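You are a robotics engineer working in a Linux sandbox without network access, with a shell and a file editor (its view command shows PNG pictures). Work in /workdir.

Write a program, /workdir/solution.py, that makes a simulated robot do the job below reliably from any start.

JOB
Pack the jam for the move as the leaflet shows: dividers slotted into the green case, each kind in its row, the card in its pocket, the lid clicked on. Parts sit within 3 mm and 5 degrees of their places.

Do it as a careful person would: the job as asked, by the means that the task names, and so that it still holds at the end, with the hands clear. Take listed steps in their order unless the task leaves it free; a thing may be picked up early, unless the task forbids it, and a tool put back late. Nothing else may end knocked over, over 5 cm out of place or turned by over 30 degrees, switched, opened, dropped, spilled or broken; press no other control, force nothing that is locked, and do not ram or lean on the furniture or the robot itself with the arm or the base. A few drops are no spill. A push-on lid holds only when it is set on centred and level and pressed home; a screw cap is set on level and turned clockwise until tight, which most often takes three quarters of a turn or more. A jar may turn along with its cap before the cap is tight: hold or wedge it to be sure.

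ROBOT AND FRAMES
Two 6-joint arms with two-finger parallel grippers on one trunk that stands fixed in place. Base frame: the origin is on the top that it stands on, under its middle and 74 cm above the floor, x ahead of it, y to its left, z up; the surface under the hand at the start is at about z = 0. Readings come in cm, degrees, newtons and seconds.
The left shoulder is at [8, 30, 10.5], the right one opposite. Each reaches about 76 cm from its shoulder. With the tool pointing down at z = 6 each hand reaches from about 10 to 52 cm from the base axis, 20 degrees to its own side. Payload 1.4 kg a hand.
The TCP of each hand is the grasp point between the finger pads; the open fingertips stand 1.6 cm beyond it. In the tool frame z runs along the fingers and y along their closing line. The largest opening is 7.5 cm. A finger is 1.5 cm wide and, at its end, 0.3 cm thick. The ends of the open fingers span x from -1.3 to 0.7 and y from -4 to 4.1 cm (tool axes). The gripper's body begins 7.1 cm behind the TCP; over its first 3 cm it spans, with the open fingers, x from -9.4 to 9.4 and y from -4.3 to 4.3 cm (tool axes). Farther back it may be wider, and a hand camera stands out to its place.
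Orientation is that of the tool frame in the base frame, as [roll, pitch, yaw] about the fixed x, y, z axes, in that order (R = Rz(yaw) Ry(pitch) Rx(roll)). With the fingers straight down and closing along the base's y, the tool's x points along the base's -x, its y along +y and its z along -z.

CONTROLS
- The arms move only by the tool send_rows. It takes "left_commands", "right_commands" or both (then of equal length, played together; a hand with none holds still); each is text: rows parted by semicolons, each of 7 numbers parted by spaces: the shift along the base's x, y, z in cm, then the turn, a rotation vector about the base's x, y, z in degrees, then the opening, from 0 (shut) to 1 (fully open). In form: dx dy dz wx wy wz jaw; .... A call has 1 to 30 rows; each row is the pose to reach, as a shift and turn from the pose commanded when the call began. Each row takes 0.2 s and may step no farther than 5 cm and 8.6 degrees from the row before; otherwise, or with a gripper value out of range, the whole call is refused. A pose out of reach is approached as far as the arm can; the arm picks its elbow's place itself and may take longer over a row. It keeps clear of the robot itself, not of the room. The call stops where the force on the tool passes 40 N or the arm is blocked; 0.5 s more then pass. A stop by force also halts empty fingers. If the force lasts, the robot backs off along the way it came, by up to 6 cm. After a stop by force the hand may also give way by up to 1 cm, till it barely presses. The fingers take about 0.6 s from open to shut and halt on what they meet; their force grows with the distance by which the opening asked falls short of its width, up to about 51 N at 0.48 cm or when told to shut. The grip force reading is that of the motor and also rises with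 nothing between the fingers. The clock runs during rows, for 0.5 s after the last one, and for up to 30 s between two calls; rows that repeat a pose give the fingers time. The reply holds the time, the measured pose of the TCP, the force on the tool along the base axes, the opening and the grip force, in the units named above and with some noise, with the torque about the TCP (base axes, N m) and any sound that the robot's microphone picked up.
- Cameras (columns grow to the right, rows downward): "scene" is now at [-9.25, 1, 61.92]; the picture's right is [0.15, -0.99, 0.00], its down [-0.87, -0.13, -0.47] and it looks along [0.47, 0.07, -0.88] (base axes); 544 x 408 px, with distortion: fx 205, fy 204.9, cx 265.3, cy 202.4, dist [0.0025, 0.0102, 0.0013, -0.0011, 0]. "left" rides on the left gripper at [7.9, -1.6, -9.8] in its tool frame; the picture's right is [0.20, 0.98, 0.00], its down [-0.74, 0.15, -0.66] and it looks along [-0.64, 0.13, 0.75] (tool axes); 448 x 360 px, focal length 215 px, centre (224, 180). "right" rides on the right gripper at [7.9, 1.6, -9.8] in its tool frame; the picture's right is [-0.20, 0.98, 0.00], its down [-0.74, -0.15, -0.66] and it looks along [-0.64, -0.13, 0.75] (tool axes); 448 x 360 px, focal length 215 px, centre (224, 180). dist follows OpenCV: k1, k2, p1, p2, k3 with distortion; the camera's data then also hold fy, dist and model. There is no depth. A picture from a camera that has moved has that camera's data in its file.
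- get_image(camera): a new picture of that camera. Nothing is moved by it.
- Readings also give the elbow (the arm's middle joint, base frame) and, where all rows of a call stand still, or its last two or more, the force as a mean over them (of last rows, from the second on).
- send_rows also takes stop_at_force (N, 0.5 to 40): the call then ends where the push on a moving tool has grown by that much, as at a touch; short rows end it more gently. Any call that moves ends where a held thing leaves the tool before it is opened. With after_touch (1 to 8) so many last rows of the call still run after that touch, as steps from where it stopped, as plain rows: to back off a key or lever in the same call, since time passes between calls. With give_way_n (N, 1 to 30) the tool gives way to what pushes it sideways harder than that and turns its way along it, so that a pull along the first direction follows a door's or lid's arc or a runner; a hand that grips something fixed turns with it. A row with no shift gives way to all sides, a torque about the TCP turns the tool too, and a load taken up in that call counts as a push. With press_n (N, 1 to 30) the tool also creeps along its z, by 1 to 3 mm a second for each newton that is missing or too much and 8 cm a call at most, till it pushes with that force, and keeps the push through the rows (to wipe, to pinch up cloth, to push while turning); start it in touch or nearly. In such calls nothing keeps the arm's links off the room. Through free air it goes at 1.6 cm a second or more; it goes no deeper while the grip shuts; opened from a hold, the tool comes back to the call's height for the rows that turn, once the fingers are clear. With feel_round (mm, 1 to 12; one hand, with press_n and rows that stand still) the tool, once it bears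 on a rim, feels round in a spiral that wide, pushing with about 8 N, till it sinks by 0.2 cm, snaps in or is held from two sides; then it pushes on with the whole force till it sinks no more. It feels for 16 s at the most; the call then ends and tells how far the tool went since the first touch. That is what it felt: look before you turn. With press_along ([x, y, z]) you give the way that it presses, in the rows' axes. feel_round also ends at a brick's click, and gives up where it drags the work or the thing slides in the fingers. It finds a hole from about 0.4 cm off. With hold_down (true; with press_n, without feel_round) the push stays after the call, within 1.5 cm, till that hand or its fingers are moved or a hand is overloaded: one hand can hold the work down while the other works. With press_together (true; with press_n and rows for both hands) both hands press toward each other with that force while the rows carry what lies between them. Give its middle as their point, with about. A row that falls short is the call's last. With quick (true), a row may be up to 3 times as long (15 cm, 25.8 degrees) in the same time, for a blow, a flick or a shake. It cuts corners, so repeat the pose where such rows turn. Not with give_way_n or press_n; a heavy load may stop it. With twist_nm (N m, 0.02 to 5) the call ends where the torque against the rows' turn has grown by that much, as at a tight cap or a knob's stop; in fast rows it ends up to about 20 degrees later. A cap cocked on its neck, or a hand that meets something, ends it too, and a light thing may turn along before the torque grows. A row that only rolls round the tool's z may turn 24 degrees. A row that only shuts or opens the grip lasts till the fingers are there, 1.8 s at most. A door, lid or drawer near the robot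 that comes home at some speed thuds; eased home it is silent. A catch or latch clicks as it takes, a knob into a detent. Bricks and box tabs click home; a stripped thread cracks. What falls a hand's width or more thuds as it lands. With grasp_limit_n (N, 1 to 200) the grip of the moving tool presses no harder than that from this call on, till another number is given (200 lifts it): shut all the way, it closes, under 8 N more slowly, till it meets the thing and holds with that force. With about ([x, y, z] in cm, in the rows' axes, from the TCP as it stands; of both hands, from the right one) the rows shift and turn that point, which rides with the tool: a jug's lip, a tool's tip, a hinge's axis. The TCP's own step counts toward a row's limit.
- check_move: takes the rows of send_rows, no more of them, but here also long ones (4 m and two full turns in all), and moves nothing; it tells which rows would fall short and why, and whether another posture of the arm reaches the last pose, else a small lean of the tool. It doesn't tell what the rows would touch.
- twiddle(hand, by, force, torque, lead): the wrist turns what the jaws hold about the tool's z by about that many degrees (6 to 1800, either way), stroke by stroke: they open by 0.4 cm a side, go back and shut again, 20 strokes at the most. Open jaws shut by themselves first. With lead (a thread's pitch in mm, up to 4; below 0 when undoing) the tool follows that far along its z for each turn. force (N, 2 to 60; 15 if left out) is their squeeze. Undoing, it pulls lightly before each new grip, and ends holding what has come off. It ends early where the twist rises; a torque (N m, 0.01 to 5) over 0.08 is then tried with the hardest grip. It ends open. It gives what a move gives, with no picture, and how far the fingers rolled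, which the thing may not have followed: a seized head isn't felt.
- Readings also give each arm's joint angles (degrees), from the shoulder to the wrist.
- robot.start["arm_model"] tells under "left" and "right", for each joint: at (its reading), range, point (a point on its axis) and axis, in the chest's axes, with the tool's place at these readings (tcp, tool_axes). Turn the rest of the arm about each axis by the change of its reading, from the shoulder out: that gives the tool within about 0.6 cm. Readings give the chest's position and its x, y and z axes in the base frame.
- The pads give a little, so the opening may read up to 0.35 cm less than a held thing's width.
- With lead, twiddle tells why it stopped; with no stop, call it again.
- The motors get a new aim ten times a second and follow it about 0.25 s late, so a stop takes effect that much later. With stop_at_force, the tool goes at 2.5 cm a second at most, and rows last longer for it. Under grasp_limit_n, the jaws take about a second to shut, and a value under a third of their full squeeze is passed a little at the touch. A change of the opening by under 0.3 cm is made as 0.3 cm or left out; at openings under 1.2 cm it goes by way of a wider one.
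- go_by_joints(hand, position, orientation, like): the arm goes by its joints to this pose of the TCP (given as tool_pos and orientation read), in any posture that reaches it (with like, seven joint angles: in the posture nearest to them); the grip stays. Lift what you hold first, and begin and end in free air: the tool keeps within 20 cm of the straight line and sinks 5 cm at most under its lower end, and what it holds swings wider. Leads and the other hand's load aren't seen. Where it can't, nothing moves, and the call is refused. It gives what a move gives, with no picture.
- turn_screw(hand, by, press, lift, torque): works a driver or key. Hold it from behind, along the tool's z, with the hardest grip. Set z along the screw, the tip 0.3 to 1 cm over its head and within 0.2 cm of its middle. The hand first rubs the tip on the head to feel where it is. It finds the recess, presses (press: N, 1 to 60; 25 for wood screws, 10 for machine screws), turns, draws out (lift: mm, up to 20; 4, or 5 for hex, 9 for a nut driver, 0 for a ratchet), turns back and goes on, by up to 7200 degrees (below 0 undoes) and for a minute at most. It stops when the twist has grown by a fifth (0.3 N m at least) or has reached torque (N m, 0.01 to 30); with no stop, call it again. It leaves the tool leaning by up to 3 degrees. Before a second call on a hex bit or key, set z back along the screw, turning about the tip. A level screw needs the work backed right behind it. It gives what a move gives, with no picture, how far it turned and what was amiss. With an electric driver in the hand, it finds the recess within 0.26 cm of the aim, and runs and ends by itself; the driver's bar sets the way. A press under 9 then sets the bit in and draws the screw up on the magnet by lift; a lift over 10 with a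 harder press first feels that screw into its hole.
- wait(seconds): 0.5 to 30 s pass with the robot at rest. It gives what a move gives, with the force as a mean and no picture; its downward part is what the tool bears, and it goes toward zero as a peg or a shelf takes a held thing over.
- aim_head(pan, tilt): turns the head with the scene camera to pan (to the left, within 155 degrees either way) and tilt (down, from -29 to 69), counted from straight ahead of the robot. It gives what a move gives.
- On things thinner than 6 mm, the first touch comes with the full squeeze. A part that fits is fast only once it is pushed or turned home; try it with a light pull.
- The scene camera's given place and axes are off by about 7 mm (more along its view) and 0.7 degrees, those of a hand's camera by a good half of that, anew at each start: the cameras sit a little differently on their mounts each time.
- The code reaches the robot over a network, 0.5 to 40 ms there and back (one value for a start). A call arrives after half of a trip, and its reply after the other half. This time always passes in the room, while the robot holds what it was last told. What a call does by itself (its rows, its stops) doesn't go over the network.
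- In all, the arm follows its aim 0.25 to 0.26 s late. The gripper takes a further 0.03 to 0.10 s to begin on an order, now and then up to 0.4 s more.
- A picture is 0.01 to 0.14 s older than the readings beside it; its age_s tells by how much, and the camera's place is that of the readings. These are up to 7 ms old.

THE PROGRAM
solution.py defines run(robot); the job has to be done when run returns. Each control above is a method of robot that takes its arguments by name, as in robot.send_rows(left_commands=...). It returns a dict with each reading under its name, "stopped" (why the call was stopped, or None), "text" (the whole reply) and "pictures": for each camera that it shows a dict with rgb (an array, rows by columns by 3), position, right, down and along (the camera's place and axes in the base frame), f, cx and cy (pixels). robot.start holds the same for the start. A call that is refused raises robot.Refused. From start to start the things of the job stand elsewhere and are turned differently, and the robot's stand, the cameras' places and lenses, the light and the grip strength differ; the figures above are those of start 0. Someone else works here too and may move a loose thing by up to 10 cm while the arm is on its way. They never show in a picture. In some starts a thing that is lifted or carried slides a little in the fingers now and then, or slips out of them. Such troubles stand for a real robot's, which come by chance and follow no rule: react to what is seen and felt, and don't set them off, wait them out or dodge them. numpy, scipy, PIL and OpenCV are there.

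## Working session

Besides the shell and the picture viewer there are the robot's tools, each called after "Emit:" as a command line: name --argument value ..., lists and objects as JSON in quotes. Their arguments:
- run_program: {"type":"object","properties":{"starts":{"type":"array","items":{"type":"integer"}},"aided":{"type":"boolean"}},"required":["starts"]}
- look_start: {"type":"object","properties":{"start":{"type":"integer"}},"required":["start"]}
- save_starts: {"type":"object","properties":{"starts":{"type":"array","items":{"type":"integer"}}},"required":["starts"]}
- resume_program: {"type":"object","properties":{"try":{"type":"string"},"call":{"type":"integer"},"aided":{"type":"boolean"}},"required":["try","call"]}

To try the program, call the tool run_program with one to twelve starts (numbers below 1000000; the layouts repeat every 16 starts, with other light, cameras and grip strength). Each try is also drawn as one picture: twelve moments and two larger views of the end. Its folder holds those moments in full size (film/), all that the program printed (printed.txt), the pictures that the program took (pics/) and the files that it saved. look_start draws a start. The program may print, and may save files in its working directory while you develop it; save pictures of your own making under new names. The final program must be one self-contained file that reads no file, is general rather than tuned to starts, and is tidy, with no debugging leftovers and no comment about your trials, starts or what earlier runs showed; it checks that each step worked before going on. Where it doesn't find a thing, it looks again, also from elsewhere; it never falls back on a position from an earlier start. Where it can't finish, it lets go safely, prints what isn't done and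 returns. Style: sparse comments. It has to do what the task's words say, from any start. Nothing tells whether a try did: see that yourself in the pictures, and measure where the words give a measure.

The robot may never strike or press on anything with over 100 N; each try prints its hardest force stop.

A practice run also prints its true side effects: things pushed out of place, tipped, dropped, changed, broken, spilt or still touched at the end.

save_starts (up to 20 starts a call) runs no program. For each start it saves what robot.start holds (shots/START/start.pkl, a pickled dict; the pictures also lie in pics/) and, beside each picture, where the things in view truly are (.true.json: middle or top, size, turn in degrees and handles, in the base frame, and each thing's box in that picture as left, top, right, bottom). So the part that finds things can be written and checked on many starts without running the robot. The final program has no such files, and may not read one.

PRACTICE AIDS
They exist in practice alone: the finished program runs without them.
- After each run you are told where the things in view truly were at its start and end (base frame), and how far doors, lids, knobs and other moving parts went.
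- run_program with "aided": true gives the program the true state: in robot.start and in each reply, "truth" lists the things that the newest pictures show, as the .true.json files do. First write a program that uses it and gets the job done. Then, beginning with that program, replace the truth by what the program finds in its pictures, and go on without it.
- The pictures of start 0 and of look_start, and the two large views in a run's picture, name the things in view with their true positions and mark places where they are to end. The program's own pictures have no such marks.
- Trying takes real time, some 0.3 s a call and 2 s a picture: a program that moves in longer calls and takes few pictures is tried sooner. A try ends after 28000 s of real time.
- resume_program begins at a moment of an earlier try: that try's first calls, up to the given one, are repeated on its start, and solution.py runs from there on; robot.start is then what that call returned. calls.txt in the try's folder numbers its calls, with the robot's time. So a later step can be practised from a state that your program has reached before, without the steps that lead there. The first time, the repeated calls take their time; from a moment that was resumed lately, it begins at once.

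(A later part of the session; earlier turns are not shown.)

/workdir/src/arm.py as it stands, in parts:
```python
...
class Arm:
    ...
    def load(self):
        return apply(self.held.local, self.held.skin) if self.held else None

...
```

View /workdir/v/a135.png

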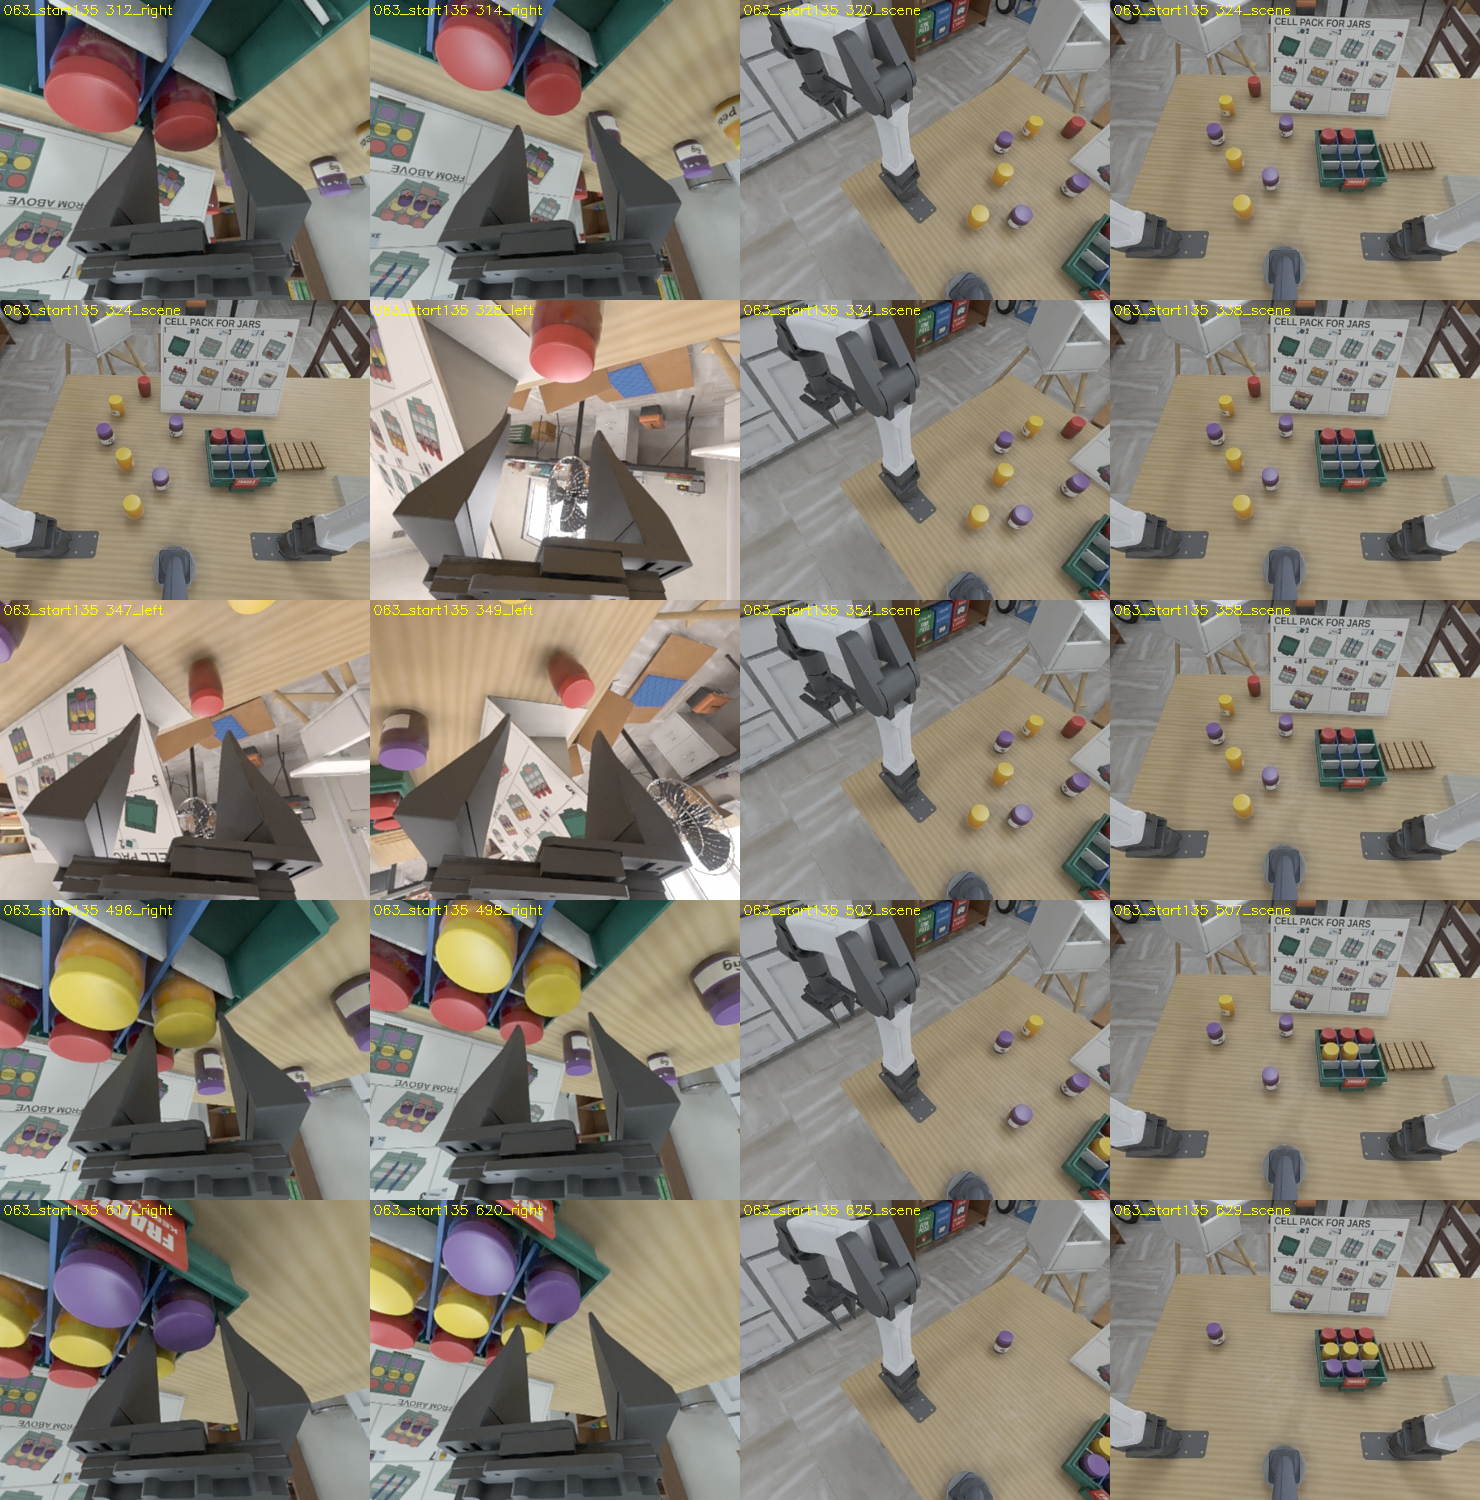

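View /workdir/runs/063_start135/film.png

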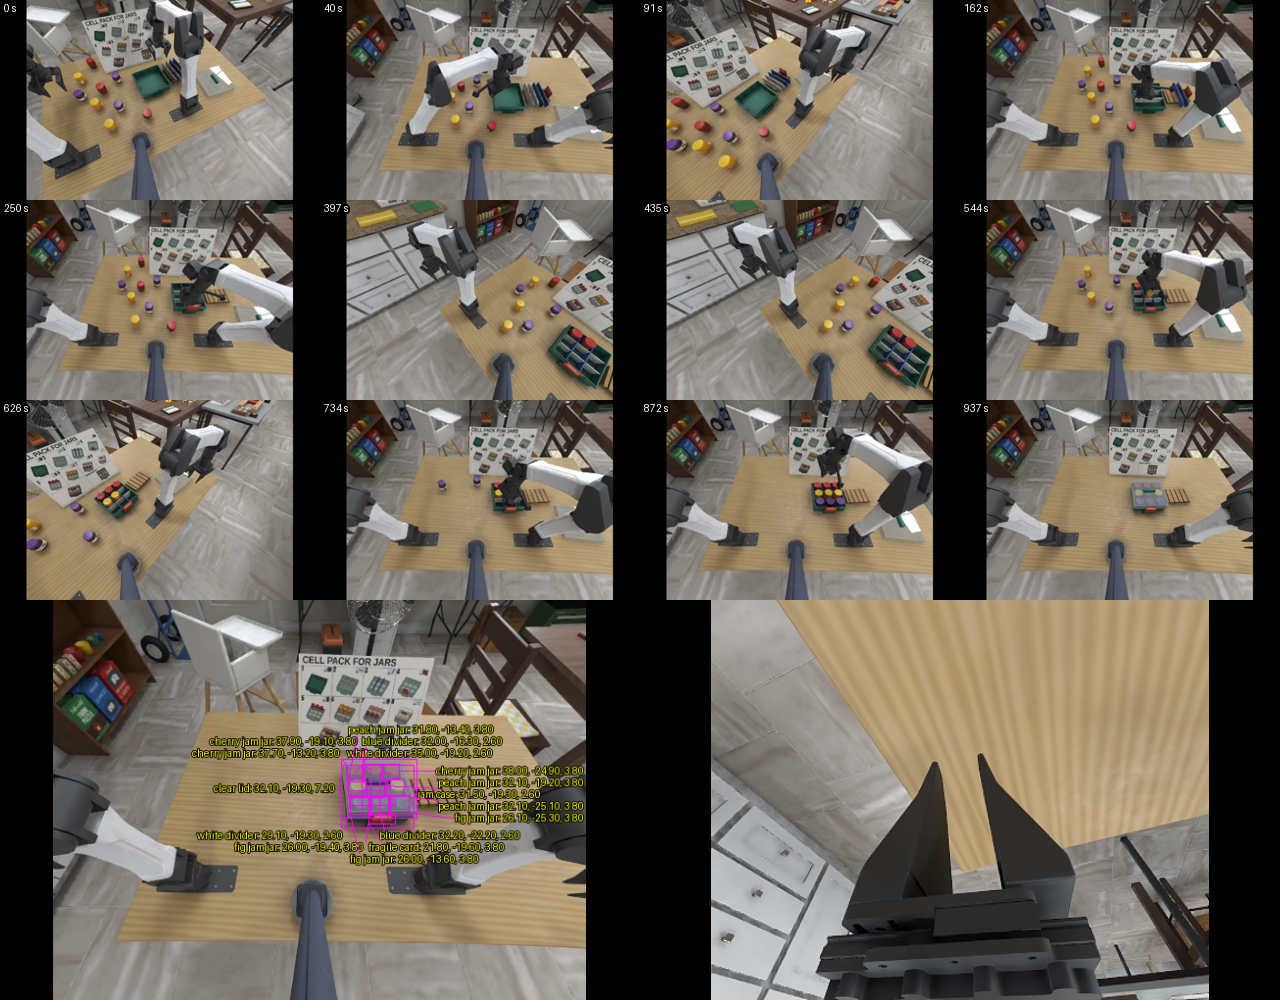

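View /workdir/v/a136.png

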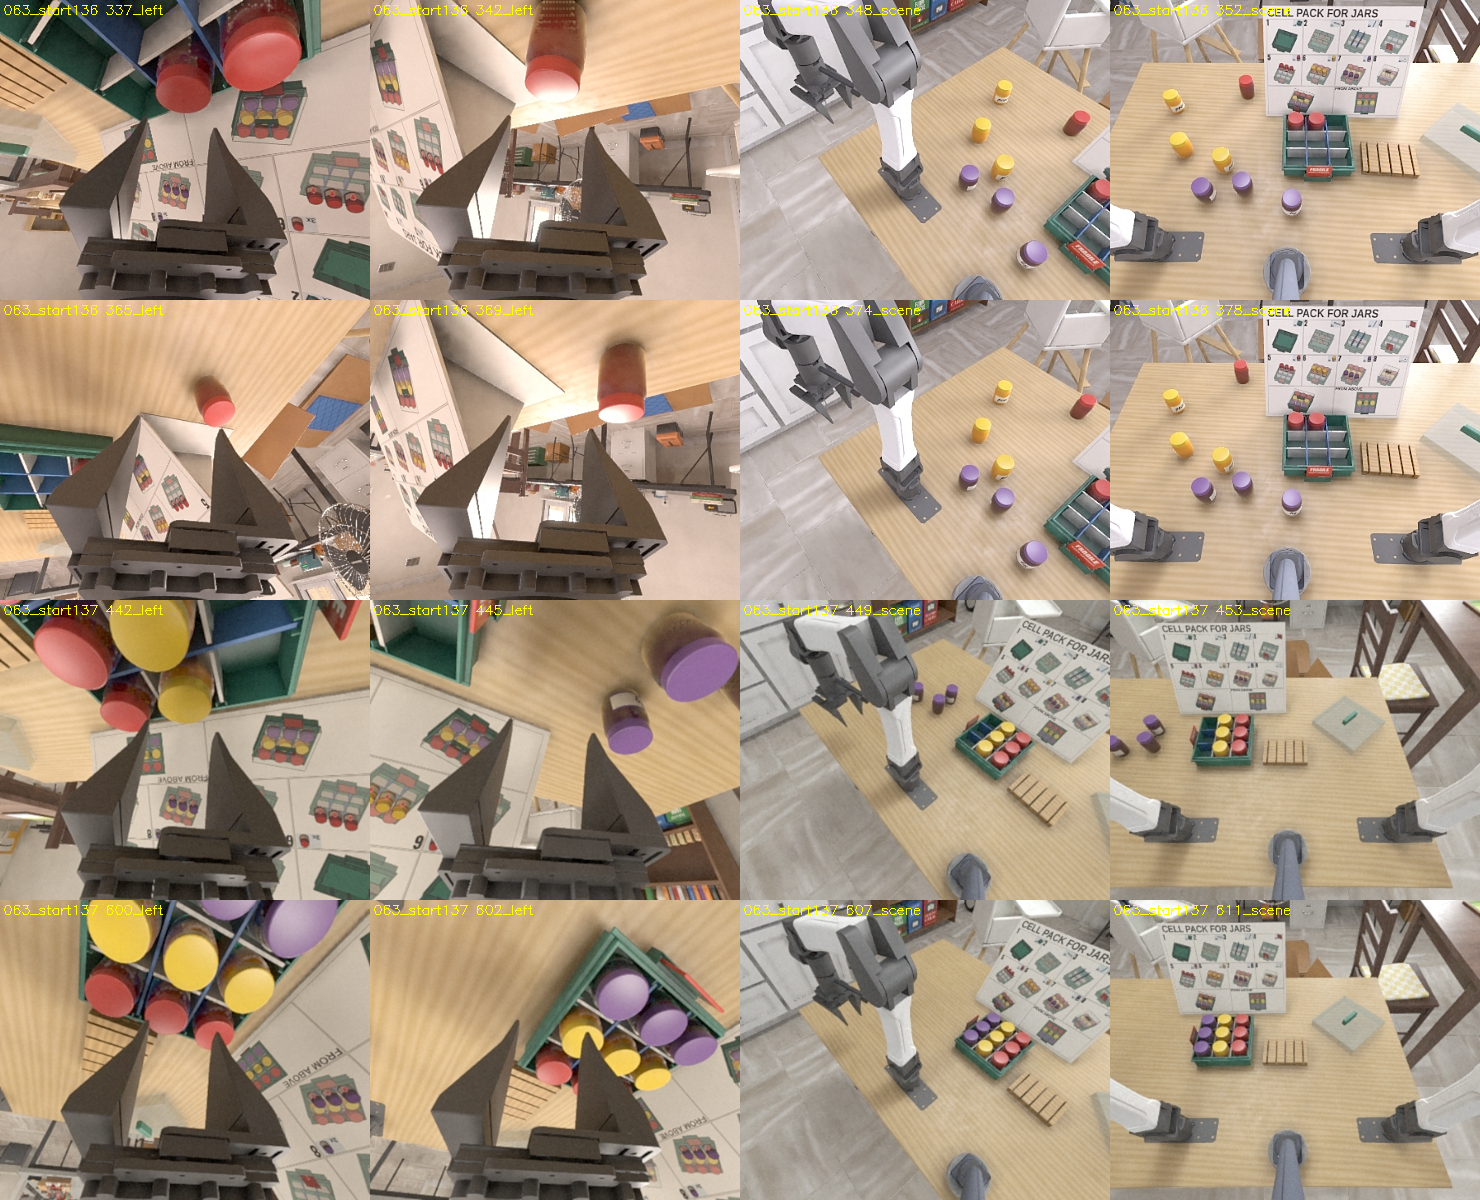

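View /workdir/v/a145.png

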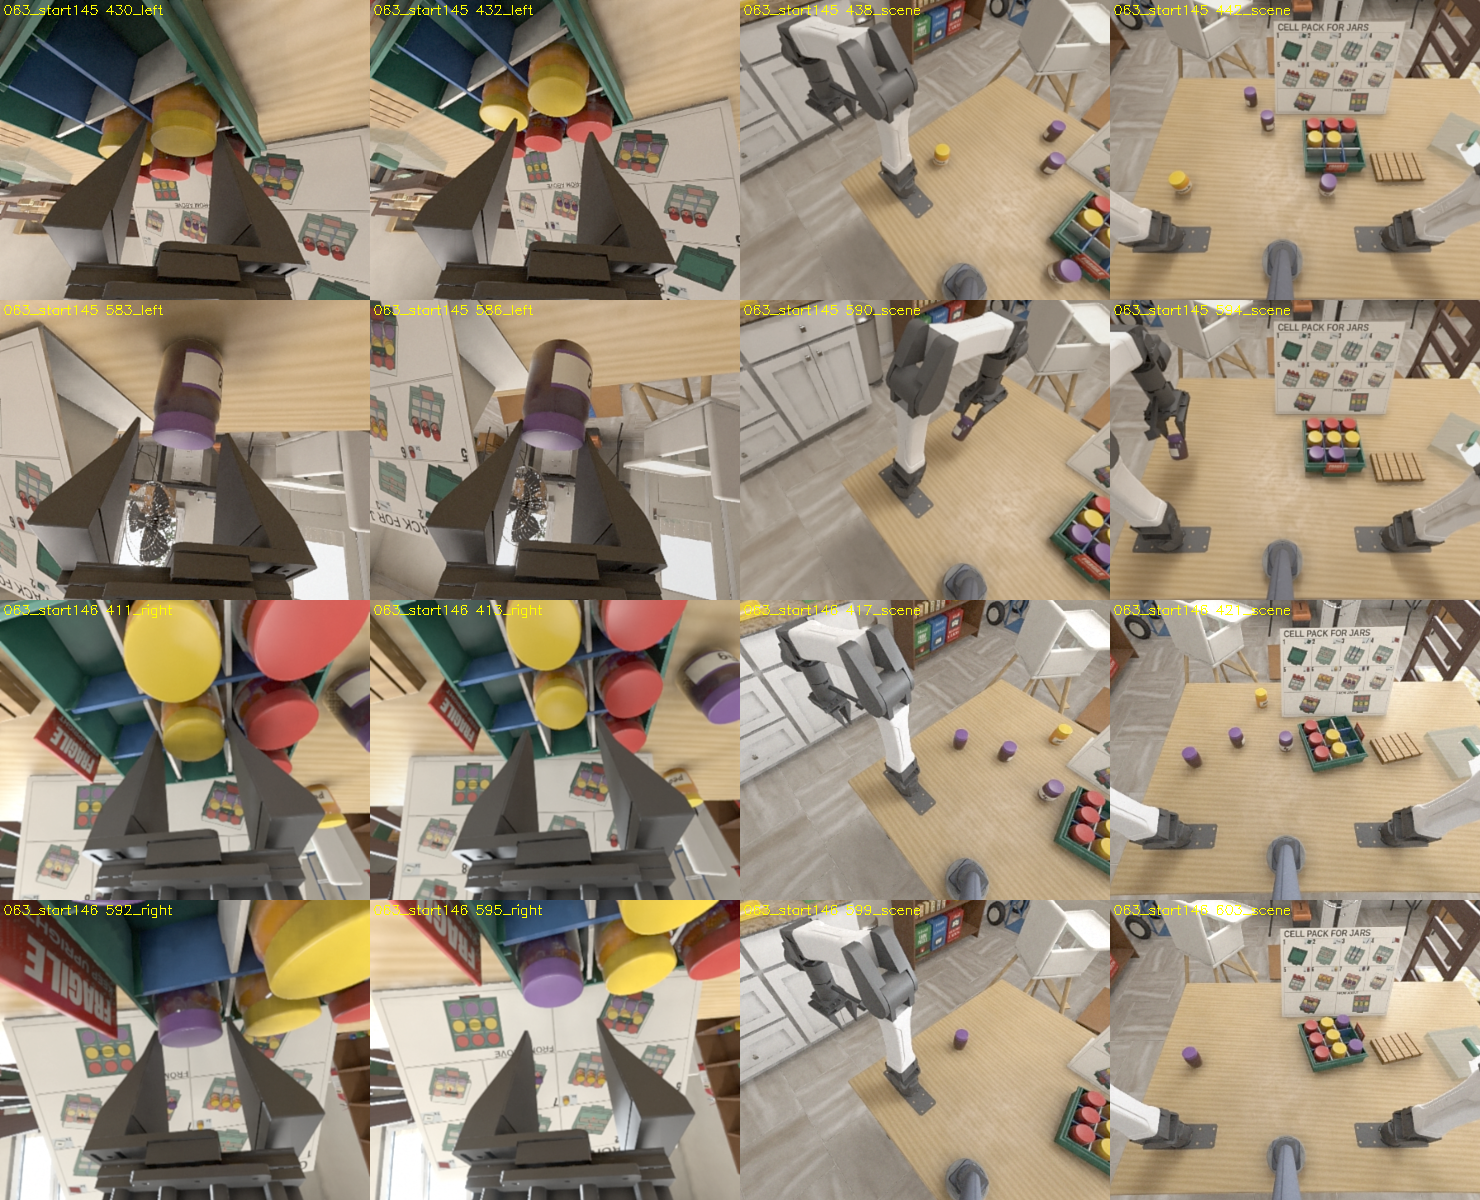

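```bash
cd /workdir; ls runs/063_start136/pics | grep png | awk -F_ '$1>=335 && $1<=405' | tr '\n' ' '; echo; sed -n 338,400p runs/063_start136/calls.txt | tr '\n' ';'; echo; python - <<'EOF'
import glob,os,cv2,numpy as np,json
def sheet(run,a,b,out):
    ims=[]
    for p in sorted(glob.glob(f'runs/{run}/pics/*.png')):
        n=int(os.path.basename(p)[:3])
        if a<=n<=b:
            im=cv2.imread(p); j=json.load(open(p[:-4]+'.json'))
            if 'scene' in p: im=im[40:340,90:460]
            im=cv2.resize(im,(370,300)); cv2.putText(im,os.path.basename(p)[:-4]+' '+str(np.round(j['position'],1)),(3,14),0,0.45,(0,0,255),1); ims.append(im)
    while len(ims)%4: ims.append(ims[0]*0)
    cv2.imwrite(out,np.vstack([np.hstack(ims[i:i+4]) for i in range(0,len(ims),4)]))
sheet('063_start136',342,400,'v/b136.png'); sheet('063_start135',324,385,'v/b135.png')
EOF
```

```text
335_left.png 337_left.png 342_left.png 348_scene.png 350_scene.png 352_scene.png 355_left.png 359_left.png 361_left.png 363_left.png 365_left.png 369_left.png 374_scene.png 376_scene.png 378_scene.png 381_left.png 383_left.png 385_left.png 387_left.png 389_left.png 393_left.png 395_left.png 397_left.png 399_left.png 401_left.png 404_left.png 
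338 461.4 s get_image;339 463.0 s aim_head;340 463.0 s get_image;341 469.0 s send_rows;342 471.9 s send_rows;343 471.9 s get_image;344 474.7 s send_rows;345 474.7 s get_image;346 476.9 s send_rows;347 476.9 s get_image;348 478.9 s send_rows;349 478.9 s get_image;350 480.9 s send_rows;351 480.9 s get_image;352 492.7 s send_rows;353 495.2 s send_rows;354 495.2 s get_image;355 497.6 s send_rows;356 497.6 s get_image;357 499.3 s send_rows;358 499.4 s get_image;359 501.1 s send_rows;360 501.1 s get_image;361 502.9 s send_rows;362 502.9 s get_image;363 512.9 s send_rows;364 516.9 s send_rows;365 516.9 s get_image;366 518.4 s send_rows;367 518.5 s get_image;368 520.0 s send_rows;369 520.0 s get_image;370 521.8 s send_rows;371 523.5 s send_rows;372 525.1 s send_rows;373 527.1 s send_rows;374 527.1 s get_image;375 529.9 s send_rows;376 532.6 s send_rows;377 532.7 s get_image;378 534.8 s send_rows;379 536.3 s send_rows;380 536.3 s get_image;381 537.8 s send_rows;382 539.6 s send_rows;383 541.4 s send_rows;384 543.1 s send_rows;385 544.8 s send_rows;386 544.8 s get_image;387 546.9 s send_rows;388 548.6 s send_rows;389 550.4 s send_rows;390 552.1 s send_rows;391 553.8 s send_rows;392 555.5 s send_rows;393 555.5 s get_image;394 556.8 s send_rows;395 558.5 s send_rows;396 560.2 s send_rows;397 561.6 s send_rows;398 561.6 s get_image;399 563.1 s send_rows;400 563.1 s get_image;
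```

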